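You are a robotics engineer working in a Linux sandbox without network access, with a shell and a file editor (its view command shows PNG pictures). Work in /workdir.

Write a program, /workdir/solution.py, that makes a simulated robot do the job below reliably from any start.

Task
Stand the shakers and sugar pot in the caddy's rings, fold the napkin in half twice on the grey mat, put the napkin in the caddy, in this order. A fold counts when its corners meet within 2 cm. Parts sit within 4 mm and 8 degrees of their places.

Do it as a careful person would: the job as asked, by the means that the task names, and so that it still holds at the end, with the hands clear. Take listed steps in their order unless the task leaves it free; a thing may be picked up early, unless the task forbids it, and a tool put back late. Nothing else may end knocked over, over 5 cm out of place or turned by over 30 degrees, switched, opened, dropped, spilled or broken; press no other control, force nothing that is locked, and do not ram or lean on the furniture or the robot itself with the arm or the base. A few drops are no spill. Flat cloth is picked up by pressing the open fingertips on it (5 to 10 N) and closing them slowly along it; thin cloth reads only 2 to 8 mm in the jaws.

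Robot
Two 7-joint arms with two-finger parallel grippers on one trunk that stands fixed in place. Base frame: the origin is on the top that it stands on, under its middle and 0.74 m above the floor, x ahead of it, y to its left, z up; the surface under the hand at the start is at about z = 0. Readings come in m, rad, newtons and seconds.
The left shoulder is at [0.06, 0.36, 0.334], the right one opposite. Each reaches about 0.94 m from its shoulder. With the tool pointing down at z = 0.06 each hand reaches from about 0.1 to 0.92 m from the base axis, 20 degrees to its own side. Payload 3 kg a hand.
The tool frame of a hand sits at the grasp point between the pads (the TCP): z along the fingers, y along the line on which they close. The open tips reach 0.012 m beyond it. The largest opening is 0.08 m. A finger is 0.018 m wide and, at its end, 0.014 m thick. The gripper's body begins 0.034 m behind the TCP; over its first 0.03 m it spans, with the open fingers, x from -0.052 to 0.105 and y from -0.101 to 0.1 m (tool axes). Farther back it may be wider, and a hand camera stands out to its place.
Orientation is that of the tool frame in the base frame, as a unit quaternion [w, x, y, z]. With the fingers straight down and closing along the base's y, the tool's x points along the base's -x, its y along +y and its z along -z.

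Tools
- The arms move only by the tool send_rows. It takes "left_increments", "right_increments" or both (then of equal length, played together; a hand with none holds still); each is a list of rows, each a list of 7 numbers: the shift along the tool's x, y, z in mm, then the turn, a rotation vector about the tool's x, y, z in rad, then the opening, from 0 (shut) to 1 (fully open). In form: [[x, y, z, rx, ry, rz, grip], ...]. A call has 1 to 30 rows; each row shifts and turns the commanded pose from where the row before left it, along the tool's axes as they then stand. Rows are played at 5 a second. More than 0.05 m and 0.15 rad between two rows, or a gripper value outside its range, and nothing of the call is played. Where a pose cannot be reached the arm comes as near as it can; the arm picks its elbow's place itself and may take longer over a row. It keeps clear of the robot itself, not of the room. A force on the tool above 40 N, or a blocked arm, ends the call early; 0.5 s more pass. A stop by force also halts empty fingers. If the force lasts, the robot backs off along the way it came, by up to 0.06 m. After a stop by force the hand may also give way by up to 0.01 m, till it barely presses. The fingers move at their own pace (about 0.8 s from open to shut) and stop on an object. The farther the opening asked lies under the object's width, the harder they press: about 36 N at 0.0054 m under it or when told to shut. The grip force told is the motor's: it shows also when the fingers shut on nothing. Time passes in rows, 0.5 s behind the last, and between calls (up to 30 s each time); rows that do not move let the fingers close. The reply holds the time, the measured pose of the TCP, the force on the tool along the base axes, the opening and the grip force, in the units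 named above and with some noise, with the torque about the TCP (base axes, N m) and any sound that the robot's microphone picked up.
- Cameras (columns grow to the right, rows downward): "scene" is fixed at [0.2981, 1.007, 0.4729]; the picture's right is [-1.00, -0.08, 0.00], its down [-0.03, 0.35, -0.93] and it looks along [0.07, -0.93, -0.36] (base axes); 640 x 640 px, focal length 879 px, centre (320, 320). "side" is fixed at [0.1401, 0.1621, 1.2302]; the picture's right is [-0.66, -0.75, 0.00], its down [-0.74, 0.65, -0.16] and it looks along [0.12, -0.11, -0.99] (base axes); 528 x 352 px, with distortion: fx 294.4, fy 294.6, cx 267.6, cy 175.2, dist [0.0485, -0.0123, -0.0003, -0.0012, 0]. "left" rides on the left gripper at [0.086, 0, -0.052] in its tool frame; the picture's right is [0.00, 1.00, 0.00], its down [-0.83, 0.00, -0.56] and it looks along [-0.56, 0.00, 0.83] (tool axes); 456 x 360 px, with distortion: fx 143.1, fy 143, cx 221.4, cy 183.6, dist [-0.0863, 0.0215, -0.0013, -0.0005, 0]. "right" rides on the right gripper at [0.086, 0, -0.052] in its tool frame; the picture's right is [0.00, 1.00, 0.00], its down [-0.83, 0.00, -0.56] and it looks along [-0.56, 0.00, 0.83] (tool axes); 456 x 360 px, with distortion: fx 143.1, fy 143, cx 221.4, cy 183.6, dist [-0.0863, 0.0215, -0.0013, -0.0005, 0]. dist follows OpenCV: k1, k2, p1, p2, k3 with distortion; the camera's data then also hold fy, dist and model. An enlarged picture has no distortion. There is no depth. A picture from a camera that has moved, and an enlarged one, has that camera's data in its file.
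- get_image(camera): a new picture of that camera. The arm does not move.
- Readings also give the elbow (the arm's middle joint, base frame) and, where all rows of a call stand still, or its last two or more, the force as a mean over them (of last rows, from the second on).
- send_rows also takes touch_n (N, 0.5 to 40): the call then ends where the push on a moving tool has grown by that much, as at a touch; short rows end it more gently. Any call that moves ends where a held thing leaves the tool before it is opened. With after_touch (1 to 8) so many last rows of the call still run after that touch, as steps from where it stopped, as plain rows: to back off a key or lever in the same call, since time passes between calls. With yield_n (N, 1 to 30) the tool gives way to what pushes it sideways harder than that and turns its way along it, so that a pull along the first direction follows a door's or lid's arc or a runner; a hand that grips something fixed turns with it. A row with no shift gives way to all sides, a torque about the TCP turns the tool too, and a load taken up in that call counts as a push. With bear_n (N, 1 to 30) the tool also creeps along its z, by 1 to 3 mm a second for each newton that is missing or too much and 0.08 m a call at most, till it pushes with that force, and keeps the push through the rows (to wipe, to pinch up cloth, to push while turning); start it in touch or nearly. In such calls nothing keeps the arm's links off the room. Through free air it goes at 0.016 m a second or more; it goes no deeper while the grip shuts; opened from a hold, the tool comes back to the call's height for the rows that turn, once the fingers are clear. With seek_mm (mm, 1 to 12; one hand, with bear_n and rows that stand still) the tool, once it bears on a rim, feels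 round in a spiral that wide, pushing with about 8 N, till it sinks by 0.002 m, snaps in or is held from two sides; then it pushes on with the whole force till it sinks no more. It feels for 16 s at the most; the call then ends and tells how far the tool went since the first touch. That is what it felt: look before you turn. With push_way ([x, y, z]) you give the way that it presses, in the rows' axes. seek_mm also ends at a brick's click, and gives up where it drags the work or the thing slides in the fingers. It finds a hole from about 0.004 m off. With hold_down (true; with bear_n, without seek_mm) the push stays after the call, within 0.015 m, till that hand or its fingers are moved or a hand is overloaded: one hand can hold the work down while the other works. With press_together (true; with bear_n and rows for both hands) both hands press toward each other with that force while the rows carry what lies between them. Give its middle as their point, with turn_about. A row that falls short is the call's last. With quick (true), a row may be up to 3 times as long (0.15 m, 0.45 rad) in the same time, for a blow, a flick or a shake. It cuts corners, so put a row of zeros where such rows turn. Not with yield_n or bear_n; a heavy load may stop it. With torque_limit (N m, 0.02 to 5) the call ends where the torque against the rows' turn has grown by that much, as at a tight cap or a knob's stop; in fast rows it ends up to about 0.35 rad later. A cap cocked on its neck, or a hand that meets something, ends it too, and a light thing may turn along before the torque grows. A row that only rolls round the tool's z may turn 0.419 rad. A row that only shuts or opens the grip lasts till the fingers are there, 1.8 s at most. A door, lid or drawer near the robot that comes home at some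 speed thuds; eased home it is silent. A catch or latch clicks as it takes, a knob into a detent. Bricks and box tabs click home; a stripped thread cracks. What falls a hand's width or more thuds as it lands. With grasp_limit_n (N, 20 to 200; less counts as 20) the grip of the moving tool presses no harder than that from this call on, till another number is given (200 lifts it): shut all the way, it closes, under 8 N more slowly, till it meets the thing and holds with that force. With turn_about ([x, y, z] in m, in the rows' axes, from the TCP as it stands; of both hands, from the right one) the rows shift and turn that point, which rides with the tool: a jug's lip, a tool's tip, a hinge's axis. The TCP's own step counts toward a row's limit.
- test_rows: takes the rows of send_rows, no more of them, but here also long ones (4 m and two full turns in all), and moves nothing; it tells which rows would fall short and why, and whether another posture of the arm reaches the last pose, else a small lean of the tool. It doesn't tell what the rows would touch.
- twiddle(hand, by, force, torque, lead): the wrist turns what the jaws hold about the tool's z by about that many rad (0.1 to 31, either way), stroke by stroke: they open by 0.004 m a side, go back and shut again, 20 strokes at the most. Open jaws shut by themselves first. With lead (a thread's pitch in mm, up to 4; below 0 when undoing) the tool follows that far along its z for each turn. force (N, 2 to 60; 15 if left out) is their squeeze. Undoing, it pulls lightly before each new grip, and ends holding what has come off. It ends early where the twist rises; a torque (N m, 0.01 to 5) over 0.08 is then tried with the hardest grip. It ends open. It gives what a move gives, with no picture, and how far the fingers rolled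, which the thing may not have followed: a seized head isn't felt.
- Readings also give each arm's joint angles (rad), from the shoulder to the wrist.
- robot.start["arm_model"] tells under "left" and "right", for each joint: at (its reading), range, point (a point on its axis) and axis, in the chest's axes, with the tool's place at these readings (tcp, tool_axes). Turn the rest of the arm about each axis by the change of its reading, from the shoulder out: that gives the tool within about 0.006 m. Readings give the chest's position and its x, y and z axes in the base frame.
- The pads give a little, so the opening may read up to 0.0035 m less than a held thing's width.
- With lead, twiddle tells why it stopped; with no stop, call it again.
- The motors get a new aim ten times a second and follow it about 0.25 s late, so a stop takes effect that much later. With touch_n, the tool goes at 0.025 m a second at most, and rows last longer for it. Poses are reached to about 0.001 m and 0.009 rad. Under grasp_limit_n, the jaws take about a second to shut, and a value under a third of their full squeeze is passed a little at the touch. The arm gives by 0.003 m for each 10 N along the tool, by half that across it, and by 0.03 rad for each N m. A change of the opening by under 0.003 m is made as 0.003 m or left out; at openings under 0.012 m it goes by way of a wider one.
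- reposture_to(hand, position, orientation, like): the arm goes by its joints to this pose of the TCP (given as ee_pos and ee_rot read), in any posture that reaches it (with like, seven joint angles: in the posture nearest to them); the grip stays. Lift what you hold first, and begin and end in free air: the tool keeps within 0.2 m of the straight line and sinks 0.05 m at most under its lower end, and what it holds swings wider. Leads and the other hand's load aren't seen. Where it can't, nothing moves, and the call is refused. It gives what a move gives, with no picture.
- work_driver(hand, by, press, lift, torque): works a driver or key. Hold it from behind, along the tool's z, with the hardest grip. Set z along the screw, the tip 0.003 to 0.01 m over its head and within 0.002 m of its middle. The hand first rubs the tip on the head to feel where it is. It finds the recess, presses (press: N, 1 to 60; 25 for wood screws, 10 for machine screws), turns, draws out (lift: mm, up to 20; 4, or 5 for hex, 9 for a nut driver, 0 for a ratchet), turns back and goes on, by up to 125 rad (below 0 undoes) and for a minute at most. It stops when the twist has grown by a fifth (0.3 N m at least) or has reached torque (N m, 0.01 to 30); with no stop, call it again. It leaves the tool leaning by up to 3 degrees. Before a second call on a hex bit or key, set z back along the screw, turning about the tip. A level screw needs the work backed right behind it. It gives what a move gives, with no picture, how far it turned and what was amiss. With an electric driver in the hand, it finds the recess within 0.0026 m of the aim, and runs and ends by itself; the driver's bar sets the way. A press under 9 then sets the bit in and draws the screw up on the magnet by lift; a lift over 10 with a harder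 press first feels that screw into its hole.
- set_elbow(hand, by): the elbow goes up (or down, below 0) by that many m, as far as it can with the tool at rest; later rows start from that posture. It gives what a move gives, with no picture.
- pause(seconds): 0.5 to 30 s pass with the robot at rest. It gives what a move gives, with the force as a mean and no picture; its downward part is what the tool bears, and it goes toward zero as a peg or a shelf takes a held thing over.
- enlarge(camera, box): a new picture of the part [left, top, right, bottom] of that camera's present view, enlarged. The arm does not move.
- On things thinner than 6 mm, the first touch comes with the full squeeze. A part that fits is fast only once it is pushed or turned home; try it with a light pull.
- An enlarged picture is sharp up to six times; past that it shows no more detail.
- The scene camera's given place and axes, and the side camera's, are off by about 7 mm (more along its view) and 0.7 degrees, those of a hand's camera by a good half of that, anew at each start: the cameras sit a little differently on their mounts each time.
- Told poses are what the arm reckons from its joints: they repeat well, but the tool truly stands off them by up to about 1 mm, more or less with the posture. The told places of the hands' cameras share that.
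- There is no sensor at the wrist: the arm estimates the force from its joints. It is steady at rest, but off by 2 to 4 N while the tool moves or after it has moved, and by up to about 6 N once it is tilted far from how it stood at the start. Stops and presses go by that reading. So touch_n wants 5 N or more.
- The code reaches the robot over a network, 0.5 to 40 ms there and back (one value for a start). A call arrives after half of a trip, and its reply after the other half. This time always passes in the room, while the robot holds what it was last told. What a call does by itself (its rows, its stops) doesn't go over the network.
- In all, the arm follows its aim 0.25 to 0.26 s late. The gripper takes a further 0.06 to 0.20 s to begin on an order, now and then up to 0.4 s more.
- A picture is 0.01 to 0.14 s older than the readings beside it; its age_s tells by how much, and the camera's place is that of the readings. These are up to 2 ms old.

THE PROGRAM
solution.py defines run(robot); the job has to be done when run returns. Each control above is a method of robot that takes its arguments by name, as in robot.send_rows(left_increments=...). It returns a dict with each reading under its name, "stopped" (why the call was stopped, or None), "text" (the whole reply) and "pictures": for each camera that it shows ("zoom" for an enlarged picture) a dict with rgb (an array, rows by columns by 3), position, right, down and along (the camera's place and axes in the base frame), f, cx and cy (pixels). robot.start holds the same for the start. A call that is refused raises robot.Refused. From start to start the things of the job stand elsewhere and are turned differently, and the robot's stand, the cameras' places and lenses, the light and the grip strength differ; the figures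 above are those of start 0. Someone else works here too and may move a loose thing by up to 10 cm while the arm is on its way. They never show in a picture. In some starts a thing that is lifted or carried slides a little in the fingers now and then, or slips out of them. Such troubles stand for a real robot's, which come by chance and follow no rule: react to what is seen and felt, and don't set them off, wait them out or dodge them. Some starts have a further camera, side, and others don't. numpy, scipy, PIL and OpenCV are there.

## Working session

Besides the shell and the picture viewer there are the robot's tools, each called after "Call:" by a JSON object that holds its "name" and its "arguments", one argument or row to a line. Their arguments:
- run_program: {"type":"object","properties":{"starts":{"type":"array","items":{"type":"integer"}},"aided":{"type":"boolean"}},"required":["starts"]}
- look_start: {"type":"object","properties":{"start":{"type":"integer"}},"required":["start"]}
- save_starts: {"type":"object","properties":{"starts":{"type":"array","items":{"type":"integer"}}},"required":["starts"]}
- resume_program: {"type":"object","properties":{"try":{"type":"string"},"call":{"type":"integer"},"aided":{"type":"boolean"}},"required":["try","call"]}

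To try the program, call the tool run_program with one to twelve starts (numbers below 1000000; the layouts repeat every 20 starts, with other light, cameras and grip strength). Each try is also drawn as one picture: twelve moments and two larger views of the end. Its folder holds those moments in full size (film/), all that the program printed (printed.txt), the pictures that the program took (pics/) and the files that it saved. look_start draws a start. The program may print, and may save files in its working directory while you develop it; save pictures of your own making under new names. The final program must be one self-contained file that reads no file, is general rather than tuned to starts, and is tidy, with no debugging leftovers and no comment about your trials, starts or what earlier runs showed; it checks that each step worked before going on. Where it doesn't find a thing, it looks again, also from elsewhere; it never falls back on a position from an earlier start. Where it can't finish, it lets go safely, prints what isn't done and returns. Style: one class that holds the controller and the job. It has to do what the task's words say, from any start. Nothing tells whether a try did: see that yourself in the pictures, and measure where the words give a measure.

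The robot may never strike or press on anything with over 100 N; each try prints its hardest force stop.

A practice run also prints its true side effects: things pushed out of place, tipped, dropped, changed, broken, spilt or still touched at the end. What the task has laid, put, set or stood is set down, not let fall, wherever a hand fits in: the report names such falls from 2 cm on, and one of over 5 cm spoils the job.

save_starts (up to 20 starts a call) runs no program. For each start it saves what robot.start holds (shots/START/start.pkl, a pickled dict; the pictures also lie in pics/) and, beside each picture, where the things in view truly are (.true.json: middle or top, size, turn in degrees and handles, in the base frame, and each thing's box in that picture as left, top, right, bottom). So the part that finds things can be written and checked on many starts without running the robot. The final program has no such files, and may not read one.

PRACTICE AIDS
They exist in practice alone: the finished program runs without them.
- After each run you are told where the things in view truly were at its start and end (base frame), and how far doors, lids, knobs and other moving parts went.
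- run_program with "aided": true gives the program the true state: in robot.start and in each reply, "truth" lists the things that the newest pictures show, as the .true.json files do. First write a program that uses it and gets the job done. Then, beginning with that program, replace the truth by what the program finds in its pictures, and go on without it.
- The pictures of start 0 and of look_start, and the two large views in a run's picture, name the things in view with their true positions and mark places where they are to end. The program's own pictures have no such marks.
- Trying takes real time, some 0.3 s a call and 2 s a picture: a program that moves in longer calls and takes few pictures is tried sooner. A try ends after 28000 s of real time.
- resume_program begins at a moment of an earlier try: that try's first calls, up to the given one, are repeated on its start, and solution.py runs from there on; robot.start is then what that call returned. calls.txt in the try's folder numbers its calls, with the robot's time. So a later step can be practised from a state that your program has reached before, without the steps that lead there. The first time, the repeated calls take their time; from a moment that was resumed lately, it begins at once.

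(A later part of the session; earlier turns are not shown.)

```bash
cd /workdir; cat src/05_const.py src/80_napkin.py src/90_run.py
```

```text
OTHER = {"left": "right", "right": "left"}
FULL_OPENING, CLEAR_HEIGHT, STEEP = 0.08, 0.15, 0.9
WRIST_MIDDLE, WRIST_RANGE = {"left": -0.785, "right": 0.785}, 2.7
SURVEY_POSES = (("right", (0.27, 0.24), (0.09, -0.28)), ("right", (0.27, 0.24), (0.05, -0.08)),
                ("left", (0.27, 0.24), (0.15, 0.23)), ("right", (0.3, -0.15), (0.12, -0.15)),
                ("left", (0.45, 0.2), (0.0, 0.12)), ("right", (0.4, -0.15), (0.03, 0.15)))

# The caddy's shape in its own frame: origin in the tray's middle, rings toward -x.
TRAY_HALF, TRAY_WALL, CADDY_FLOOR, CADDY_TOP = 0.1155, 0.004, 0.005, 0.026
RING_WALL = 0.0027
RINGS = (("shaker", (-0.147, -0.0777), 0.019), ("sugar pot", (-0.147, 0.0), 0.026),
         ("shaker", (-0.147, 0.0777), 0.019))

# Outline and rims (radius, height) of each thing, and where its colour speaks for or against it (the same, weight).
THINGS = {
    "shaker": {"radius": 0.017, "hold": 0.049, "rims": ((0.0158, 0.0555),),
               "outline": ((0.0165, 0.0), (0.017, 0.05), (0.0158, 0.0655), (0.012, 0.07), (0.007, 0.073)),
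               "bands": ((0.017, 0.036, 0.33), (0.017, 0.041, 0.33), (0.017, 0.046, 0.33), (0.047, 0.036, -1.0),
                         (0.008, 0.065, -1.0))},
    "sugar pot": {"radius": 0.024, "hold": 0.046, "rims": ((0.022, 0.049), (0.022, 0.053)),
                  "outline": ((0.0235, 0.0), (0.024, 0.045), (0.022, 0.053)),
                  "bands": ((0.024, 0.012, 0.3), (0.024, 0.03, 0.4), (0.024, 0.039, -0.5), (0.024, 0.046, 0.7),
                            (0.054, 0.016, -1.0), (0.008, 0.065, -1.0))},
}
THING_TOP = 0.073
# Where, from a ring's middle, a thing is lowered until it goes in.
FEELING_ROUND = [radius * np.array([np.cos(angle), np.sin(angle)]) for radius, count in ((0, 1), (0.003, 6), (0.0057, 10))
                 for angle in np.arange(count) * 2 * np.pi / count]
ANY_YAW = (None, *np.arange(24) * np.pi / 12)
Thing = namedtuple("Thing", "kind place yaw floor")
Corner = namedtuple("Corner", "point inward merit index")
NAPKIN = 0.335
# A grip: where the inner fingertip stands, the level direction from the outer tip to it, the direction along the edge
# away from the corner, how far that place is from the edge (flap) and from the corner (margin), and the tips' gap.
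Grip = namedtuple("Grip", "place inward along rotation flap margin gap")
MARGIN, FLAP, RUN_UP, STROKE = 0.02, 0.035, 0.021, 0.074
SLIDE_MARGIN, FOLD_MARGIN, DOUBLE_MARGINS, DOUBLE_FLAP = 0.025, 0.04, (0.022, 0.033), 0.044
SPINE_FLAP, SPINE_SHIFT = 0.047, 0.025
# The tool's height with its fingertips on the bare mat.
TIP_HEIGHT, TIP_THICKNESS = 0.012, 0.014
# To pinch so many layers: how much lower the tool aims, and how much higher the inner fingertip is than the outer.
PINCHES = {1: (0.0015, 0.0008), 2: (0.0014, 0.002), 4: (0.003, 0.0008)}
# A layer of the cloth, lying loose and under a fingertip.
LAYER, SQUASHED = 0.002, 0.0008
# For each fold, the arc on which the held edge comes down: how far short of its place, and how high.
LANDINGS = (((0.115, 0.1), (0.085, 0.07), (0.058, 0.043), (0.036, 0.026), (0.026, 0.022), (0.016, 0.019),
             (0.007, 0.015), (0.001, 0.01)),
            ((0.07, 0.112), (0.046, 0.082), (0.028, 0.047), (0.019, 0.026), (0.016, 0.022), (0.008, 0.019),
             (0.004, 0.015), (0.001, 0.01)))
# The way of the held edge before the second fold: how far back from the farthest place, and how high.
RAISING = ((0.0, 0.19), (0.02, 0.125), (0.04, 0.115))
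# For each fold, how much farther and inward the hands go, for the cloth that the pinch and the fold take up.
ALLOWANCES = ({"left": (0.02, -0.0105), "right": (0.011, 0.0065)}, {"left": (0.008, 0.006), "right": (0.005, -0.006)})
# To drape the hanging napkin: how far back from the lane's end the hands are, how high, and how far they lean apart.
DRAPE = ((0.15, 0.37, 0.45), (0.0, 0.37, 0.5), (0.0, 0.35, 0.5), (0.03, 0.315, 0.5), (0.11, 0.27, 0.35), (0.22, 0.16, 0.1))
TRAIL, ROUNDS = 0.045, 12

    # ------------------------------------------------------------ handling cloth

    def on_mat(self, ahead, from_left):
        """The place on the mat that lies so far ahead of its middle and so far in from its left edge."""
        return in_frame(self.mat, (ahead, self.mat[4] / 2 - from_left))

    def lane(self, far, ahead):
        """A place for the napkin's middle line, far in from the mat's left edge and at least so far from the trunk."""
        return self.on_mat(max(0.02, ahead - self.mat[0]), far)

    def lane_end(self):
        """How far in from the mat's left edge both hands can go together."""
        return min(0.315, self.on_mat(0.0, 0.0)[1] - self.shoulder["right"][1] - 0.03)

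    def cloth_in(self, view, z):
        return outline_of(view, hide_caddy(view, cloth_mask(view), self.caddy), z)

    def see_napkin(self):
        """The outline of the whole napkin, from above."""
        self.park("left")
        centres = [self.on_mat(-0.1, -0.1), self.on_mat(0.02, 0.2), self.caddy[:2], self.on_mat(-0.05, -0.25),
                   self.on_mat(0.02, 0.38)]
        for centre in centres if self.napkin is None else [self.napkin] + centres:
            for half in (0.27, 0.33):
                stand = np.clip(centre, self.on_mat(-0.03, 0.33), [self.on_mat(0.1, 0.0)[0], self.caddy[1]])
                view = self.look_from_above("right", centre, half, stand - centre + [0.05, 0.0], top=0.02)
                z = LAYER * 2 ** self.folds
                outline = self.cloth_in(view, z)
                if outline is None or area_of(outline) < 0.08 * NAPKIN ** 2:
                    break
                pixels, centre = project(view, at(outline, z)), outline.mean(0)
                if pixels.min() > 3 and np.all(pixels.max(0) < np.array(view["rgb"].shape[1::-1]) - 4):
                    self.napkin = centre
                    trueK(self, "seen%d" % self.folds, False)  #D
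                    return outline
        raise RuntimeError("the napkin wasn't found")

    def edge_grip(self, hand, corner, way, backs, pitches=(0.0, 0.25, -0.2), margin=MARGIN):
        """A grip beside a corner, on the edge that leaves it anticlockwise (way 1) or clockwise (-1); None if none.

        The back of the hand faces along that edge (back 1) or the other way (-1).
        """
        along, inward = turned(corner.inward, -way * np.pi / 4), turned(corner.inward, way * np.pi / 4)
        if corner.point[1] < self.on_mat(0.0, self.mat[4] - 0.04)[1]:
            return None
        for pitch, run_up, back in product(pitches, (RUN_UP, 0.014, 0.008), backs):
            grip = Grip(corner.point + margin * along + FLAP * inward, inward, along,
                        pointing_down(heading(back * along), pitch), FLAP, margin, FLAP + run_up)
            position, rotation, opening = astride(grip, z=0.004)
            points = position + rotation.apply(hand_points(opening))
            own, other = (length(position[:2] - self.shoulder[side][:2]) for side in (hand, OTHER[hand]))
            if (own > 0.37 and other > 0.26 and self.reaches(hand, position, rotation)
                    and clearance(points, self.posts(None), self.fence()) > 0.003):
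                return grip
        return None

    def way_to(self, hand, grip):
        """Poses from where the hand is to above a grip; the turning is done a little short of it."""
        position, rotation, opening = astride(grip, z=0.07)
        return [(*pose, opening) for pose in self.route(hand, self.pose(hand), (position - [0.015, 0.0, 0.0], rotation),
                                                        CLEAR_HEIGHT)]

    def approach(self, grips):
        """Ways to above some grips, taken together or one hand first, after which the arms can pinch; None if none."""
        for waiting in (None, *grips) if len(grips) > 1 else (None,):
            wait = [(None,)] * (3 if waiting else 0)
            ways = {hand: wait + self.way_to(hand, grip) if hand == waiting else self.way_to(hand, grip) + wait
                    for hand, grip in grips.items()}
            if self.feasible({hand: ways[hand] + [astride(grip), (at(grip.place, 0.12),)]
                              for hand, grip in grips.items()}):
                return ways
        return None

    def hover(self, grips):
        self.move(self.approach(grips) or {hand: self.way_to(hand, grip) for hand, grip in grips.items()})

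    def aim(self, grips, layers):
        """Hover over grips and fit them to the napkin's edges as the hands see them from there."""
        self.hover(grips)
        aimed = {}
        for hand, grip in grips.items():
            view = self.look(hand, shifted(grip, -grip.flap / 2).place, 0.03 + max(grip.flap, grip.margin))
            z = LAYER * (1 + layers) / 2
            side = edge_offset(view, shifted(grip, -0.008, -grip.margin).place, -grip.along, z)
            inside = max(0.0, 0.012 - grip.margin - (side or 0.0))
            front = edge_offset(view, shifted(grip, -grip.flap, inside).place, -grip.inward, z)
            print("aim", hand, front, side)  #D
            if front is None or (side is None and grip.margin < FOLD_MARGIN):
                raise RuntimeError("the napkin isn't where it was")
            outside = (view["eye"][:2] - grip.place) @ grip.along < 0
            aimed[hand] = shifted(grip, -front, -(side or 0.0) * outside)
        trueK(self, "aimed", False); print("w aim", *[(shifted(g, -g.flap, -g.margin).place * 1000).round() for g in aimed.values()])  #D
        return aimed

    def pinch(self, grips, layers=1):
        """Pick up the cloth from above some grips; a hand that misses it tries again farther in."""
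        for hand in grips:
            self.bend_wrist(hand)
        for deeper in (0.0, 0.012):
            missing = {hand: shifted(grip, deeper)._replace(flap=grip.flap + deeper, gap=grip.gap + deeper)
                       for hand, grip in grips.items() if not self.holds_cloth(hand)}
            if missing:
                self.close_on(missing, layers)
                grips = {**grips, **missing}
        self.held = list(grips)
        self.check_hold()
        return grips

    def bend_wrist(self, hand):
        """Swing the elbow out if the wrist is nearly straight: like that the arm can't tell how hard it presses."""
        if abs(self.reading[hand + "_joint angles"][5]) < 0.3:
            self.reading = self.robot.set_elbow(hand=hand, by=-0.05)

    def close_on(self, grips, layers):
        """Press the open fingertips down and bring the outer one slowly to the inner one."""
        down, left = [(1.0, z) for z in (0.04, 0.03, 0.02, 0.008, 0.003, 0.0, 0.0, 0.0)], 1.0
        rows = round(max(grip.gap for grip in grips.values()) / 0.0045)
        for _ in range(3):
            closing = [(part, 0.0) for part in np.linspace(left, 0, 2 + int(rows * left))[1:]]
            if self.attempt(self.move, {hand: [astride(grip, layers, *station) for station in down + closing]
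                                        for hand, grip in grips.items()}, grasp_limit_n=200):
                break
            down, left = [], min(1.0, max(self.width(hand) / grip.gap for hand, grip in grips.items()))
        print("press", [(self.position(hand)[2], self.reading[hand + "_ft_force"][2], self.reading[hand + "_joint angles"][5]) for hand in grips])  #D
        self.opening.update(dict.fromkeys(grips, 0.0))
        self.attempt(self.move, {hand: [(self.position(hand) + z * UP,) for z in (0.006, 0.014)] for hand in grips})
        print("w pinch", [self.width(hand) for hand in grips]); print("tcp", [self.position(h).tolist() for h in HANDS])  #D

    def holds_cloth(self, hand):
        return self.opening[hand] == 0 and self.width(hand) > 0.0006

    def check_hold(self):
        if not all(self.holds_cloth(hand) for hand in self.held):
            raise RuntimeError("the napkin isn't in the fingers")

    def carry(self, grips, stations, step=0.015):
        """Take the hands through stations, each the arguments of a waypoint relative to their grips."""
        self.move({hand: [waypoint(grip, *station) for station in stations] for hand, grip in grips.items()}, step)
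        self.check_hold()

    def drop_edge(self, grips, layers):
        """Set the held edge down at the grips, on top of some layers, let it go, smooth it and lift the hands."""
        floor = LAYER * layers
        self.carry(grips, ((0.0, floor + 0.007), (0.0, floor + 0.002)))
        trueK(self, "laid")  #D
        self.held = []
        self.carry(grips, [(0.005, floor + 0.002, 0.01), *[(0.011, floor + 0.003, 0.026)] * 2,
                           (0.011, floor + 0.035, 0.026)], 0.02)
        self.smooth({hand: shifted(grip, grip.flap) for hand, grip in grips.items()}, layers)
        self.lift_hands(grips)
        for hand, grip in sorted(grips.items(), reverse=True):
            if grip.margin > 0.03:
                self.smooth_corner(hand, grip, layers)

    def smooth_corner(self, hand, grip, layers):
        """Stroke out the corner beside the place of a grip."""
        outward = unit(grip.inward - grip.along)
        yaw = yaw_of(grip.rotation) + wrap(heading(outward) - heading(grip.inward))
        corner = grip._replace(place=shifted(grip, grip.flap, -grip.margin).place, inward=outward,
                               rotation=pointing_down(yaw))
        if hand == "left":
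            self.park("right")
        above = waypoint(corner, -STROKE, 0.08)
        self.move({hand: [(at(above[0], 0.14), corner.rotation), above]})
        self.bend_wrist(hand)
        self.smooth({hand: corner}, layers)
        self.lift_hands([hand])

    def smooth(self, grips, layers):
        """Pin the cloth with one fingertip, a stroke short of the grips, and stroke it out to them with the other."""
        down = [(-STROKE, LAYER * layers + z, 0.0) for z in (0.035, 0.035, 0.02, 0.008, 0.003)]
        stroke = [(opening / 2 - STROKE, SQUASHED * layers + 0.00025, opening, 0.0055)
                  for opening in (0.0, *np.linspace(0.0, FULL_OPENING, 12), FULL_OPENING)]
        self.attempt(self.carry, grips, down + stroke, 0.02)

    def lay_edge(self, grips):
        """Make the next fold: bring the held edge down on the free one in an arc, and leave it there."""
        print("w at", *[(shifted(g, g.flap, -g.margin).place * 1000).round() for g in grips.values()])  #D
        layers = 2 * 2 ** self.folds
        grips = {hand: shifted(grip, *ALLOWANCES[self.folds][hand]) for hand, grip in grips.items()}
        self.carry(grips, [(-short, LAYER * layers + z) for short, z in LANDINGS[self.folds]])
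        self.folds += 1
        self.drop_edge(grips, layers)

    def lift_hands(self, hands):
        """Lift hands from the cloth; the left one backs out from under the right arm as it rises."""
        ways = {"left": ((0.0, 0.0, 0.035), (0.0, 0.02, 0.06), (0.0, 0.13, 0.17)),
                "right": ((0.0, 0.0, 0.035), (0.0, 0.0, 0.08), (-0.02, 0.0, 0.2))}
        self.move({hand: [(at(self.position(hand)[:2] + (x, y), max(z, self.position(hand)[2])),)
< truncated lines 247-263 >
...point)
                    self.park(OTHER[hand])
                    self.hover({hand: grip})
                    self.bend_wrist(hand)
                    grip = shifted(grip, -0.015)
                    self.carry({hand: grip}, [(0.0, z) for z in (0.06, 0.06, 0.04, 0.02, 0.008, 0.003, 0.0005, 0.0005)], 0.045)
                    way = [grip.place + (goal - grip.place) * [part ** 2, part] for part in np.linspace(0.2, 1, 5)]
                    self.move({hand: [waypoint(grip._replace(place=place), 0.0, 0.0005) for place in way]}, 0.02)
                    self.napkin, self.tried = goal - 0.2 * unit(goal - grip.place), []
                    self.lift_hands([hand])
                    return
        raise RuntimeError("no corner of the napkin can be reached")

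    def corner_pair(self, corners, rim, flat):
        """The two corners likeliest to be neighbours, and grips for both hands at them; None if there are none."""
        pairs = []
        for first in corners:
            for second in corners:
                span = length(second.point - first.point)
                way = 1 if (second.index - first.index) % rim < rim / 2 else -1
                if 0.21 < span < NAPKIN + 0.035 and unit(second.point - first.point) @ unit([1.0, -1.0]) > -0.35:
                    margin = FOLD_MARGIN if flat else MARGIN
                    apart = np.interp(span - 2 * margin, (0.194, 0.254), (0.2, 0.0))
                    grips = {"left": self.edge_grip("left", first, way, (1,), (-apart, 0.0, 0.25), margin),
                             "right": self.edge_grip("right", second, -way, (-1,), (apart, 0.25, -0.2), margin)}
                    merit = sum(corner.merit + self.novelty(corner.point) * (not flat) for corner in (first, second))
                    if all(grips.values()):
                        pairs.append((merit + 3 * min(span, NAPKIN) + (second.point - first.point)[0] / span,
                                      [first.point, second.point], grips))
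        pairs.sort(key=lambda pair: -pair[0])
        return next((pair[1:] for pair in pairs if self.approach(pair[-1])), None)

    def stretch(self, grips):
        """Press the shut fingertips on two corners and draw them apart, which opens pleats between them."""
        grips = {hand: shifted(grip, 0.012 - grip.flap, 0.008 - grip.margin) for hand, grip in grips.items()}
        slack = NAPKIN - 0.01 - length(grips["right"].place - grips["left"].place)
        pressed = SQUASHED - 0.001
        self.hover(grips)
        self.move({hand: [waypoint(grip, 0.0, z) for z in (0.05, 0.05, 0.04, 0.02, 0.008, 0.003, pressed, pressed)]
                   + [waypoint(shifted(grip, -0.4 * part * slack, -part * share * slack), 0.0, pressed)
                      for part in np.linspace(0, 1, 9)]
                   for (hand, grip), share in zip(grips.items(), (0.3, 0.7))})
        self.lift_hands(grips)

    def swing(self, stations, *arguments, **options):
        """Take both hands through stations: their middle, height, span from left to right hand, and lean apart."""
        def pose(side, middle, z, span, lean):
            if lean is None:
                return at(middle + side * span / 2, z), None
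            pitch = lean * (side < 0) * np.interp(middle[1] - self.shoulder["right"][1], (0.07, 0.22), (0.8, 0.0))
            pitch += side * np.interp(length(span), (0.21, 0.29), (0.22, 0.0))
            return (at(middle + side * span / 2, z),
                    leaning(pointing_down(heading(span), pitch), lean * (0.85 - 0.15 * side), -side * left_of(span)))

        self.move({hand: [pose(side, *station) for station in stations] for hand, side in zip(HANDS, (-1, 1))},
                  *arguments, **options)
        self.check_hold()

    def span(self):
        return (self.position("right") - self.position("left"))[:2]

    def as_held(self, grips):
        """Grips of a long edge, moved to where the upright hands now hold it."""
        along = unit(self.span())
        return {hand: grip._replace(place=self.position(hand)[:2], inward=-left_of(along), along=way * along,
                                    rotation=self.rotation(hand)) for (hand, grip), way in zip(grips.items(), (1, -1))}

    def hang(self, grips):
        """Lift the napkin by two pinched corners and pull it taut over the mat's left edge. Returns the hands' span."""
        across, start = direction(self.mat[2]), self.lane(0.02, 0.412)
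        span, full = grips["right"].place - grips["left"].place, NAPKIN - sum(grip.margin for grip in grips.values())
        middle, width = grips["left"].place + span / 2, min(length(span), full - 0.009) - 0.003
        aside = middle + [0.0, max(0.0, start[1] - 0.07 - grips["left"].place[1])]
        self.swing([(middle, max(0.05, self.position("left")[2]), span, None), (aside, 0.17, span, 0.15),
                    ((aside + start) / 2, 0.28, width * unit(unit(span) + across), 0.4),
                    (start, 0.37, width * across, 0.4)], 0.035)
        for _ in range(2):
            if length(self.span()) < full - 0.008:
                self.swing([(start, 0.37, (full + 0.016) * across, None)], touch_n=5)
        print("w span", self.span(), [self.reading[hand + "_ft_force"] for hand in HANDS])  #D
        return (length(self.span()) - 0.004) * across

    def lay_out(self, grips, span):
        """Lay the hanging napkin out over the mat from left to right, and let go."""
        end, ahead = self.lane_end() + 0.02, 0.29 + length(span) / 2
        self.swing([(self.lane(far, ahead), z, span, lean) for far, z, lean in
                    ((0.0, 0.35, 0.35), (0.03, 0.315, 0.35), (0.11, 0.27, 0.35), (0.24, 0.12, 0.15),
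                     (end - 0.025, 0.05, 0.0))], 0.03)
        self.napkin = self.lane(0.2, ahead)
        grips = {hand: shifted(grip, 0.025) for hand, grip in self.as_held(grips).items()}
        self.tried = [shifted(grip, grip.flap, -grip.margin).place for grip in grips.values()]
        self.drop_edge(grips, 1)

    # ------------------------------------------------------------ folding

    def corners_near(self, expected, reach, half):
        """The ends of the napkin's free edge, each as the hand on its side sees it; None for one that doesn't lie well."""
        along, found = unit(expected[1] - expected[0]), []
        for hand, place, side in zip(HANDS, expected, (-1, 1)):
            outline = self.cloth_in(self.look(hand, place, half), 0.007)
            corners = [corner for corner in ([] if outline is None else corners_of(outline))
                       if length(corner.point - place) < reach and corner.inward @ (left_of(along) - side * along) > 1.0]
            print("w free", hand, (place * 1000).round(), [((c.point * 1000).round(), round(c.merit, 2)) for c in corners])  #D
            best = max(corners, key=lambda corner: corner.merit, default=None)
            found.append(best.point if best and best.merit > 0.2 else None)
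        trueK(self, "mid", False)  #D
        return found

    def fold_over(self, grips, flat):
        """Trail the napkin toward the mat's left edge by the held edge and lay that on the free one.

        Unless it is flat it is hung out first. Returns False, with the edge still held, if the free corners don't lie well.
        """
        far = self.lane_end()
        if flat:
            span = length(self.span()) * direction(self.mat[2])
            stations = [((self.position("left") + self.position("right"))[:2] / 2, 0.06, self.span(), None)]
        else:
            span = self.hang(grips)
            trueK(self, "hung")  #D
            stations = [(self.lane(far - back, 0.405), z, span, lean) for back, z, lean in DRAPE]
        self.swing(stations + [(self.lane(far - back, 0.39), z, span, 0.0)
                               for back, z in ((0.27, 0.125), (0.305, 0.125), (0.26, 0.125), (0.235, 0.12))], 0.025)
        middle = self.lane(far - 0.06, 0.39)
        target = self.corners_near([middle + side * unit(span) * NAPKIN / 2 for side in (-1, 1)], 0.07, 0.11)
        if any(corner is None for corner in target) or length(target[1] - target[0]) < 0.92 * NAPKIN:
            return False
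        self.napkin = np.mean(target, 0) + NAPKIN / 4 * left_of(unit(span))
        self.lay_edge(over_edge(self.as_held(grips), target))
        return True

    def fold_once(self, outline):
        """Bring the napkin a stage nearer to its first fold: onto the mat, spread out, or folded."""
        corners = corners_of(outline)
        share = area_of(outline) / NAPKIN ** 2
        flat = is_flat(corners, share)
        print("open", round(share, 2), flat, [((c.point * 1000).round().astype(int).tolist(), round(c.merit, 2)) for c in corners])  #D
        pair = self.corner_pair(corners, len(outline), share > 0.75) if share > 0.33 else None
        if pair is None:
            return self.slide_across(corners)
        points, grips = pair
        self.stretched = not self.stretched and share > 0.6 and length(points[1] - points[0]) < NAPKIN - 0.025
        if self.stretched:
            return self.stretch(grips)
        self.tried += points
        if share > 0.75 and grips["left"].inward[1] < -0.8:
            keep(self)  #D
            grips = self.pinch(self.aim(grips, 1))
            trueK(self, "held")  #D
            if self.fold_over(grips, flat) or self.fold_over(self.as_held(grips), False):
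                return
            grips = self.as_held(grips)
        else:
            self.hover(grips)
            grips = self.pinch(grips)
        self.lay_out(grips, self.hang(grips))

    def fold_again(self, corners):
        """Fold the far end of the halved napkin onto its near end, after drawing that away from the trunk."""
        grips = self.pinch(back_to_back(self.aim(far_edge_grips(corners), 2)), 2)
        for h in HANDS: self.look(h, grips[h].place, 0.06)  #D
        trueK(self, "held", False)  #D
        right = grips["right"]
        top = right.place[0] - min(self.fence() - 0.11, 0.6)
        self.carry(grips, ((0.0, 0.02), *((top + ahead, z) for ahead, z in RAISING)))
        expected = corners[0] - ((corners[0] - right.place) @ right.inward - top - 0.2) * right.inward
        outline = self.cloth_in(self.look("right", expected, 0.11), 0.005)
        corner = None if outline is None else corner_toward(outline, right.inward - right.along)
        trueK(self, "mid", False)  #D
        if corner is None or length(corner - expected) > 0.07:
            raise RuntimeError("the near end of the napkin doesn't lie well")
        shift = corner - shifted(right, right.flap, -right.margin).place
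        self.napkin = corner + NAPKIN / 4 * (right.along - right.inward)
        self.lay_edge({hand: grip._replace(place=grip.place + shift) for hand, grip in grips.items()})

    def put_in_caddy(self, corners):
        """Pinch all layers at the napkin's closed edge and trail it low over the tray's wall."""
        self.park("right")
        self.hover({"left": spine_grip(corners)})
        view = self.look("left", corners.mean(0), 0.13)
        outline = self.cloth_in(view, 4 * LAYER)
        print("aim4", None if outline is None else ((quadrangle(outline) - corners) * 1000).round().tolist())  #D
        if outline is None or length(quadrangle(outline)[2:].mean(0) - corners[2:].mean(0)) > 0.02:
            raise RuntimeError("the napkin isn't where it was")
        grip = self.pinch({"left": spine_grip(corners)}, 4)["left"]
        self.look("left", grip.place, 0.09)  #D
        trueK(self, "held", False)  #D
        end = grip._replace(place=in_frame(self.caddy, (0.4 * SPINE_SHIFT - 0.005, 0.098 - grip.flap)),
                            inward=-left_of(direction(self.caddy[2])), rotation=pointing_down(self.caddy[2]))
        before = waypoint(end, 0.241, TRAIL)
        self.move({"left": [waypoint(grip, -0.01, 0.025), (at((grip.place + before[0][:2]) / 2, TRAIL),), before]}, 0.012)
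        self.check_hold()
        self.napkin = self.caddy[:2]
        self.carry({"left": end}, ((0.131, TRAIL), (0.071, 0.04), (0.003, 0.025), (0.0, 0.012),
                                   (0.0, CADDY_FLOOR + 0.004)), 0.012)
        trueK(self, "laid")  #D
        self.undo_pinch(end, CADDY_FLOOR)

    def undo_pinch(self, grip, floor):
        """Let go of the folded napkin by the reverse of the stroke that gathered it."""
        self.held, wide = [], grip.flap - 0.003
        self.attempt(self.carry, {"left": grip}, [(-part * wide / 2, floor + 4 * SQUASHED - 0.002, part * wide)
                                                  for part in (0.0, *np.linspace(0, 1, 12), 1.0)])
        self.move({"left": [(self.position("left") + z * UP,) for z in (0.01, 0.03, 0.1)]}, 0.02)

    def in_caddy(self, outline):
        """Whether an outline is that of the folded napkin, lying within the tray's walls."""
        box = bounding_box(outline)
        reach = np.abs(turned(outline - self.caddy[:2], -self.caddy[2])).max()
        print("tray", box, reach, area_of(outline) / NAPKIN ** 2)  #D
        return reach < TRAY_HALF + 0.003 and area_of(outline) > max(0.14 * NAPKIN ** 2, 0.75 * box[3] * box[4])

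    def release_cloth(self):
        """After a trouble: bring down what is still held of the napkin, let it go and take the hands away."""
        holding, self.held = [hand for hand in HANDS if self.holds_cloth(hand) and hand in self.held], []
        if holding:
            self.attempt(self.move, {hand: [(at(self.position(hand), 0.04),)] for hand in holding}, touch_n=12)
            self.attempt(self.set_opening, dict.fromkeys(holding, 0.03))
        low = [hand for hand in HANDS if self.position(hand)[2] < CLEAR_HEIGHT - 0.01]
        if low:
            self.attempt(self.lift_hands, low)
        self.park_both()

    def serve_napkin(self):
        for _ in range(ROUNDS):
            try:
                outline = self.see_napkin()
                if self.folds == 2 and self.in_caddy(outline):
                    return
                if self.folds and not is_folded(outline, self.folds):
                    print("bad fold")  #D
                keep(self)  #D
                if self.folds == 0:
                    self.fold_once(outline)
                elif self.folds == 1:
                    self.fold_again(quadrangle(outline))
                else:
                    self.put_in_caddy(quadrangle(outline))
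            except (RuntimeError, self.robot.Refused) as trouble:
                print(f"Trouble: {trouble}")
                self.release_cloth()
        raise RuntimeError("the napkin isn't folded and in the caddy")

    # ------------------------------------------------------------ the job

    def do(self):
        try:
            self.find_workplace()
            self.stand_things()
            self.serve_napkin()
        except (RuntimeError, self.robot.Refused) as trouble:
            print(f"Not done: {trouble}")
        self.park_both()


def run(robot):
    CaddyJob(robot).do()
```

```bash
cd /workdir; sed -n 186,212p src/80_napkin.py; echo ------; cat src/60_ctrl.py; echo -----; cat src/40_napkin.py
```

```text
    def lift_hands(self, hands):
        """Lift hands from the cloth; the left one backs out from under the right arm as it rises."""
        ways = {"left": ((0.0, 0.0, 0.035), (0.0, 0.02, 0.06), (0.0, 0.13, 0.17)),
                "right": ((0.0, 0.0, 0.035), (0.0, 0.0, 0.08), (-0.02, 0.0, 0.2))}
        self.move({hand: [(at(self.position(hand)[:2] + (x, y), max(z, self.position(hand)[2])),)
                          for x, y, z in ways[hand]] for hand in hands})

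    # ------------------------------------------------------------ spreading the napkin

    def novelty(self, point):
        return -0.35 * sum(length(point - place) < 0.04 for place in self.tried)

    def slide_across(self, corners):
        """Press the shut fingertips on a corner and slide the napkin by it to the other side of the mat."""
        beside = self.napkin[1] > self.on_mat(0.0, 0.0)[1]
        goals = [self.on_mat(0.535 - self.mat[0], 0.4), self.on_mat(-0.04, 0.42), self.on_mat(0.1, 0.1), self.on_mat(-0.08, 0.08)]
        goal = max(goals, key=lambda place: length(place - self.napkin))
        for corner in sorted(corners, key=lambda c: c.inward @ unit(goal - c.point) - c.merit - self.novelty(c.point)):
            for hand, way in ((hand, way) for hand in HANDS[::-1] for way in ((-1,) if beside else (-1, 1))):
                grip = self.edge_grip(hand, corner, way, (1, -1), margin=SLIDE_MARGIN)
                if grip and self.reaches(hand, at(goal, 0.02), grip.rotation):
                    self.tried.append(corner.point)
                    self.park(OTHER[hand])
                    self.hover({hand: grip})
                    self.bend_wrist(hand)
                    grip = shifted(grip, -0.015)
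                    self.carry({hand: grip}, [(0.0, z) for z in (0.06, 0.06, 0.04, 0.02, 0.008, 0.003, 0.0005, 0.0005)], 0.045)
------


class CaddyJob:
    """The controller of the two arms and their cameras, and the steps of the job."""

    def __init__(self, robot):
        self.robot = robot
        self.reading = start = robot.start
        self.opening = {hand: FULL_OPENING for hand in HANDS}
        self.shoulder = {hand: np.add(start["arm_model"][hand]["point"][0], start["chest position"]) for hand in HANDS}
        self.lens = {hand: (start["pictures"][hand], *self.pose(hand)) for hand in HANDS}
        self.mount = {hand: np.zeros(6) for hand in HANDS}
        self.mat = self.caddy = self.napkin = None
        self.loose, self.held = [], []
        self.filled = set()
        self.folds = 0
        self.tried, self.stretched = [], False

    # ------------------------------------------------------------ moving

    def position(self, hand):
        return np.array(self.reading[hand + "_ee_pos"])

    def rotation(self, hand):
        return Rotation.from_quat(np.roll(self.reading[hand + "_ee_rot"], -1))

    def width(self, hand):
        return self.reading[hand + "_grip_width"]

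    def bearing(self, hand, place):
        """The direction in which a place lies from the hand's shoulder."""
        return heading(place[:2] - self.shoulder[hand][:2])

    def wrist_turn(self, hand, place, yaw):
        """How far the wrist is turned from the middle of its range with the hand's back facing yaw."""
        return wrap(yaw - self.bearing(hand, place) - WRIST_MIDDLE[hand])

    def reaches(self, hand, position, rotation):
        """A quick estimate of whether the arm can take a pose."""
        wrist = backed_off(position, rotation, 0.207) - self.shoulder[hand]
        turn = self.wrist_turn(hand, position, yaw_of(rotation))
        return length(wrist) < 0.79 and length(wrist[:2]) > 0.33 and abs(turn) < WRIST_RANGE

    def rows_for(self, paths, step, turn):
        """Rows that take hands together through waypoints (position, rotation, opening), and where each row ends.

        None keeps a part of a waypoint as it was.
        """
        now = {hand: (*self.pose(hand), self.opening[hand]) for hand in paths}
        rows, places = ({hand: [] for hand in paths} for _ in range(2))
        for leg in zip(*paths.values()):
            goal = {hand: [old if new is None else new for old, new in zip(now[hand], (*point, None, None))]
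                    for hand, point in zip(paths, leg)}
            shift = {hand: goal[hand][0] - now[hand][0] for hand in paths}
            swing = {hand: (now[hand][1].inv() * goal[hand][1]).as_rotvec() for hand in paths}
            count = int(np.ceil(max(max(length(shift[hand]) / step, length(swing[hand]) / turn, 1) for hand in paths)))
            for hand in paths:
                for k, opening in enumerate(np.linspace(now[hand][2], goal[hand][2], count + 1)[1:]):
                    rotation = now[hand][1] * Rotation.from_rotvec(swing[hand] * k / count)
                    rows[hand].append([*rotation.inv().apply(shift[hand]) * 1000 / count, *swing[hand] / count,
                                       np.clip(opening / FULL_OPENING, 0, 1)])
                    places[hand].append(now[hand][0] + shift[hand] * (k + 1) / count)
            now = goal
        return {hand: np.array(rows[hand]) for hand in paths}, places

    def move(self, paths, step=0.045, turn=0.14, **options):
        """Play waypoints. Returns whether an asked-for touch ended the move; any other stop is an error."""
        rows, places = self.rows_for(paths, step, turn)
        for first in range(0, len(next(iter(rows.values()))), 30):
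            part = {hand: rows[hand][first:first + 30] for hand in paths}
            self.reading = self.robot.send_rows(**{hand + "_increments": part[hand].tolist() for hand in paths},
                                                **options)
            self.opening.update({hand: part[hand][-1, 6] * FULL_OPENING for hand in paths})
            stopped = self.reading["stopped"]
            if stopped and "as was asked" in stopped:
                return True
            if stopped:
                raise RuntimeError(stopped)
            if any(length(self.position(hand) - places[hand][first:first + 30][-1]) > 0.012 for hand in paths):
                raise RuntimeError("an arm fell short of its aim")
        return False

    def route(self, hand, start, end, height):
        """Poses from one to another: up to a height, across with the wrist turning inside its range, and down."""
        shoulder = self.shoulder[hand]
        first, last = (at(position, max(position[2], height)) for position, _ in (start, end))
        yaws = [self.bearing(hand, position) + WRIST_MIDDLE[hand] + self.wrist_turn(hand, position, yaw_of(rotation))
                for position, rotation in (start, end)]
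        leans = [Rotation.from_euler("z", -yaw) * rotation for yaw, (_, rotation) in zip(yaws, (start, end))]
        halfway = Rotation.from_euler("z", np.mean(yaws)) * Rotation.concatenate(leans).mean()
        middle = (first + last) / 2 - shoulder
        middle[:2] *= max(1.0, min(0.42, *(length((p - shoulder)[:2]) for p in (first, last))) / length(middle[:2]))
        return [(first, start[1]), (shoulder + middle, halfway), (last, end[1]), end]

    def pose(self, hand):
        return self.position(hand), self.rotation(hand)

    def travel(self, hand, position, rotation, opening=None, height=CLEAR_HEIGHT, step=0.045):
        up, across, *down = self.route(hand, self.pose(hand), (position, rotation), height)
        self.move({hand: [up, (*across, opening), *down]}, step)

    def lower(self, hand, height, force=6):
        """Go straight down toward a height until the tool or its load touches; whether it did."""
        return self.move({hand: [(at(self.position(hand), height),)]}, touch_n=force)

    def feasible(self, paths):
        rows, _ = self.rows_for(paths, 0.2, 0.6)
        reply = self.robot.test_rows(**{hand + "_increments": rows[hand].tolist() for hand in paths})
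        return "fall short" not in reply["text"]

    def set_opening(self, openings, **options):
        self.move({hand: [(None, None, opening)] * 3 for hand, opening in openings.items()}, **options)

    def attempt(self, action, *arguments, **options):
        """Run a step; whether it went through without trouble."""
        try:
            action(*arguments, **options)
        except (RuntimeError, self.robot.Refused) as trouble:
            print(f"Trouble: {trouble}")
            return False
        return True

    def settle_at(self, hand, position, rotation, opening):
        """Go to a pose in free air and see to it that the elbow stands upright there."""
        there = (length(self.position(hand) - position) < 0.02
                 or self.attempt(self.travel, hand, position, rotation, opening))
        if not there or np.abs(self.reading[hand + "_joint angles"])[[2, 4]].max() > 0.3:
            turn = self.wrist_turn(hand, position, yaw_of(rotation)) + WRIST_MIDDLE[hand]
            mirror = -1.0 if hand == "left" else 1.0
            self.reading = self.robot.reposture_to(
                hand=hand, position=position.tolist(), orientation=np.roll(rotation.as_quat(), 1).tolist(),
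                like=[mirror * self.bearing(hand, position), 0.0, 0.0, 2.4, 0.0, 0.9, -mirror * turn])

    def park(self, hand):
        """Take a hand out of the other's way."""
        outward = 0.6 if hand == "left" else -0.6
        self.settle_at(hand, at(self.shoulder[hand][:2] + 0.38 * direction(outward), 0.3), pointing_down(outward),
                       FULL_OPENING)

    def park_both(self):
        for hand in sorted(HANDS, key=lambda hand: self.position(hand)[1] * (1 if hand == "right" else -1)):
            self.attempt(self.park, hand)

    # ------------------------------------------------------------ looking

    def look(self, hand, centre, half, top=0.0):
        """An enlarged view, by a hand's camera, of the box round a place on the table."""
        picture, position, rotation = self.lens[hand]
        points = np.array([at(centre[:2] + half * np.array([x, y]), z)
                           for x in (-1, 0, 1) for y in (-1, 0, 1) for z in (0.0, top)])
        as_at_start = position + (rotation * self.rotation(hand).inv()).apply(points - self.position(hand))
        lens = make_view(picture)
        rays = np.clip((project(lens, as_at_start) - lens["centre"]) / lens["f"], -2, 2)
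        square = (rays ** 2).sum(1, keepdims=True)
        pixels = lens["centre"] + lens["f"] * rays * (1 + picture["dist"][0] * square + picture["dist"][1] * square ** 2)
        size = np.array(picture["rgb"].shape[1::-1])
        low = np.clip(pixels.min(0), 0, size - 40)
        box = np.r_[low, np.clip(pixels.max(0), low + 40, size)]
        zoom = self.robot.enlarge(camera=hand, box=box.astype(int).tolist())["pictures"]["zoom"]
        return make_view(zoom, self.mount[hand])

    def look_from_above(self, hand, centre, half, shift=(0.05, 0.0), yaw=0.0, pitch=0.3, top=0.0):
        self.travel(hand, at(centre[:2] + np.array(shift), 0.33), pointing_down(yaw, pitch), FULL_OPENING)
        return self.look(hand, centre, half, top)

    def find_workplace(self):
        """Find the mat, and learn from its edges how the hands' cameras sit on their mounts."""
        self.park("left")
        for centre in ((0.4, -0.25), (0.4, -0.05), (0.4, -0.45), (0.35, 0.1)):
            mat = find_mat(self.look_from_above("right", np.array(centre), 0.45))
            if mat is not None:
                break
        else:
            raise RuntimeError("the mat wasn't found")
        pictures = []
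        for hand, shift, yaw, pitch in (("right", (0.1, -0.11), 0.0, 0.45), ("right", (0.1, 0.13), 0.0, 0.35),
                                        ("right", (0.05, 0.08), np.pi / 2, 0.45), ("left", (0.02, 0.23), 0.0, 0.3),
                                        ("left", (0.02, 0.13), -np.pi / 2, 0.3)):
            if hand == "left":
                self.park("right")
            view = self.look_from_above(hand, mat, mat[3:] / 2 + 0.05, shift, yaw, pitch)
            pictures.append((hand, view["picture"]))
        self.mat, self.mount, share = fit_mounts(pictures, mat)
        if share < 0.4:
            raise RuntimeError("the mat's edges weren't seen clearly")
        self.park("left")
-----


# ---------------------------------------------------------------- the napkin

def cloth_mask(view):
    """The pixels that have the napkin's yellow."""
    tint = tints(view, 0.7)
    return (tint[..., 1] > 0.42) & (tint[..., 0] < 0.1 + 0.2 * tint[..., 1])


def hide_caddy(view, mask, caddy):
    """A mask without the pixels that the caddy's rings and walls cover, or their mirror image in its floor."""
    mask, side = np.uint8(mask), 2 * TRAY_HALF + 0.006
    boxes = [(*in_frame(caddy, (-0.145, 0.0)), caddy[2], 0.072, 0.212)]
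    boxes += [(*caddy[:2] + (TRAY_HALF - TRAY_WALL / 2) * direction(angle), angle, TRAY_WALL + 0.006, side)
              for angle in caddy[2] + np.arange(4) * np.pi / 2]
    for box in boxes:
        corners = np.concatenate([at(rectangle(box), z) for z in (2 * CADDY_FLOOR - CADDY_TOP, CADDY_TOP)])
        cv2.fillConvexPoly(mask, cv2.convexHull(np.int32(project(view, corners).round().clip(-5000, 5000))), 0)
    return mask > 0


def outline_of(view, mask, z):
    """The rim of the largest patch of a mask, laid on a level plane: anticlockwise, a point to the millimetre."""
    patch = largest_blob(opened(closed(mask, 1), 1))
    if patch.sum() < 300:
        return None
    fine = cv2.resize(cv2.GaussianBlur(np.float32(patch), (0, 0), 0.7), None, fx=2, fy=2) > 0.5
    rim = max(cv2.findContours(np.uint8(fine), cv2.RETR_EXTERNAL, cv2.CHAIN_APPROX_NONE)[0], key=len)[:, 0]
    rim = on_plane(view, ndimage.gaussian_filter1d(rim / 2 - 0.25, 1.5, axis=0, mode="wrap"), z)
    rim = rim if cv2.contourArea(np.float32(rim), True) > 0 else rim[::-1]
    along = np.r_[0.0, np.cumsum(np.linalg.norm(np.diff(rim, axis=0), axis=1))]
    return np.stack([np.interp(np.arange(0, along[-1], 0.001), along, axis) for axis in rim.T], 1)


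def area_of(outline):
    return cv2.contourArea(np.float32(outline))


def corners_of(outline):
    """The outline's sharp points and blunt extremes, each with its inward direction and how like a corner it is."""
    def bend(span):
        ahead, behind = np.roll(outline, -span, 0) - outline, outline - np.roll(outline, span, 0)
        return wrap(np.arctan2(*ahead.T[::-1]) - np.arctan2(*behind.T[::-1]))

    def leg(index, way):
        points = outline[(index + way * np.arange(4, 26)) % len(outline)]
        return points.mean(0), unit(points[-6:].mean(0) - points[:6].mean(0))

    sharpness = bend(10) + bend(24)
    hull = cv2.convexHull(np.float32(outline))
    corners = []
    for index in np.flatnonzero((sharpness == ndimage.maximum_filter1d(sharpness, 50, mode="wrap")) & (sharpness > 1.3)):
        (a, ahead), (b, behind) = leg(index, 1), leg(index, -1)
        angle = np.arccos(np.clip(ahead @ behind, -1, 1))
        inward, point = unit(ahead + behind), outline[index]
        blunt = 0.01
        if 0.6 < angle < 2.4:
            meet = a + np.linalg.solve(np.array([ahead, -behind]).T, b - a)[0] * ahead
            blunt = length(meet - point)
            point = meet if blunt < 0.004 else point
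        sunk = max(0.0, cv2.pointPolygonTest(hull, tuple(point), True))
        flaws = np.array([(angle - np.pi / 2) / 0.6, (bend(45)[index] - np.pi / 2) / 0.9, blunt / 0.006, sunk / 0.02])
        if flaws @ flaws < 2.0:
            corners.append(Corner(point, inward, np.exp(-flaws @ flaws), index))
    for outward in direction(bounding_box(outline)[2] + np.array([1, 3, 5, 7]) * np.pi / 4):
        index = np.argmax(outline @ outward)
        if all(length(corner.point - outline[index]) > 0.035 for corner in corners):
            corners.append(Corner(outline[index], -outward, 0.0, index))
    return corners


def corner_toward(outline, outward):
    """Where the edges meet at the corner that lies farthest in a direction, whatever the tip itself does."""
    tip = np.argmax(outline @ outward)
    legs = [outline[(tip + way * np.arange(14, 60)) % len(outline)] for way in (1, -1)]
    ways = [unit(leg[-15:].mean(0) - leg[:15].mean(0)) for leg in legs]
    if abs(ways[0] @ ways[1]) > 0.6:
        return outline[tip]
    reach = np.linalg.solve(np.array([ways[0], -ways[1]]).T, legs[1].mean(0) - legs[0].mean(0))[0]
    return legs[0].mean(0) + reach * ways[0]


def quadrangle(outline):
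    """The corners of a folded napkin: near right, far right, far left, near left."""
    angle = bounding_box(outline)[2]
    return np.array([corner_toward(outline, direction(angle + k * np.pi / 4)) for k in (-3, -1, 1, 3)])


def sides_of(points):
    return np.linalg.norm(np.roll(points, -1, 0) - points, axis=1)


def is_flat(corners, share):
    """Whether the napkin lies open, with four good corners, two taut edges and little slack between these."""
    points = np.array([corner.point for corner in sorted(corners, key=lambda c: c.index) if corner.merit > 0.4])
    if share < 0.92 or len(points) != 4:
        return False
    slack = NAPKIN - sides_of(points).reshape(2, 2).min(0)
    return slack.min() < 0.02 and slack.max() < 0.04


def is_folded(outline, folds):
    """Whether an outline is that of the napkin folded in half once or twice, with its corners together."""
    corners = quadrangle(outline)
    excess = sides_of(corners) - NAPKIN * np.array([1 / folds, 0.5] * 2)
    print("shape", folds, (corners * 1000).round().astype(int).tolist(), (excess * 1000).round(), round(area_of(outline) / area_of(corners), 3))  #D
    return -0.03 < excess.min() and excess.max() < 0.025 and abs(area_of(outline) / area_of(corners) - 1) < 0.1


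def edge_offset(view, point, outward, z, reach=0.025):
    """How far beyond a point the cloth ends, over a finger's width; None if it doesn't end within reach."""
    out = np.arange(-reach, reach, 0.0005)
    band = point + out[:, None] * outward + np.linspace(-0.008, 0.008, 9)[:, None, None] * left_of(outward)
    cloth = sample(np.float32(cloth_mask(view)), project(view, at(band, z))) > 0.5
    ends = [out[np.flatnonzero(row)[-1]] for row in cloth if row.any() and not row[-1]]
    return float(np.median(ends)) if len(ends) > 4 else None


def shifted(grip, inward=0.0, along=0.0):
    return grip._replace(place=grip.place + inward * grip.inward + along * grip.along)


def back_to_back(grips):
    """Grips close together, with the hands' backs facing and their wrists leant apart as far as they need."""
    pitch = np.interp(length(grips["right"].place - grips["left"].place), (0.1, 0.16), (0.36, 0.2))
    return {hand: grip._replace(rotation=pointing_down(heading(grip.along), -pitch - more))
            for (hand, grip), more in zip(grips.items(), (0.02, -0.02))}


def far_edge_grips(corners):
    """Grips at the far edge of the halved napkin. Its left end, a loop that stands high, is told from the other corners."""
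    left = corners[1] + corners[3] - corners[0]
    ends = (left + (corners[2] - left) * [0.4, 1.0], corners[1])
    along = unit(ends[1] - ends[0])
    inward = -left_of(along)
    return back_to_back({hand: Grip(end + way * margin * along + DOUBLE_FLAP * inward, inward, way * along, None,
                                    DOUBLE_FLAP, margin, DOUBLE_FLAP + RUN_UP)
                         for hand, end, way, margin in zip(HANDS, ends, (1, -1), DOUBLE_MARGINS)})


def spine_grip(corners):
    """A grip on all layers of the twice folded napkin, at its left edge and toward the second fold."""
    along = unit(corners[2] - corners[3])
    return Grip(corners[2:].mean(0) + SPINE_SHIFT * along - SPINE_FLAP * left_of(along), -left_of(along), along,
                pointing_down(heading(along)), SPINE_FLAP, NAPKIN / 4, SPINE_FLAP + RUN_UP)


def over_edge(grips, ends):
    """The same grips, moved so that the edge which they hold will end on a line between two points."""
    along, (left, right) = unit(ends[1] - ends[0]), grips.values()
    span = min(length(right.place - left.place), length(ends[1] - ends[0]) - left.margin - right.margin)
    middle = np.mean(ends, 0) + (left.margin - right.margin) / 2 * along
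    return {hand: grip._replace(place=middle + way * span / 2 * along + grip.flap * left_of(along),
                                inward=-left_of(along), along=-way * along,
                                rotation=Rotation.from_euler("z", heading(-way * along) - heading(grip.along)) * grip.rotation)
            for (hand, grip), way in zip(grips.items(), (-1, 1))}


def waypoint(grip, ahead, z, opening=0.0, tilt=0.0):
    """The hand some way inward of a grip, with its tips at a height and the inner one higher than the other by tilt."""
    height = TIP_HEIGHT + abs(grip.rotation.apply([0.008, 0.0, 0.0])[2]) + z
    lean = tilt / (max(opening, 0.02) + TIP_THICKNESS)
    return at(grip.place + ahead * grip.inward, height), leaning(grip.rotation, lean, -grip.inward), opening


def astride(grip, layers=1, part=1.0, z=0.0):
    """The waypoint with the inner fingertip pressed on the cloth, and the outer one a part of its gap away."""
    press, tilt = PINCHES[layers]
    return waypoint(grip, -part * grip.gap / 2, z - press, part * grip.gap, tilt)
```

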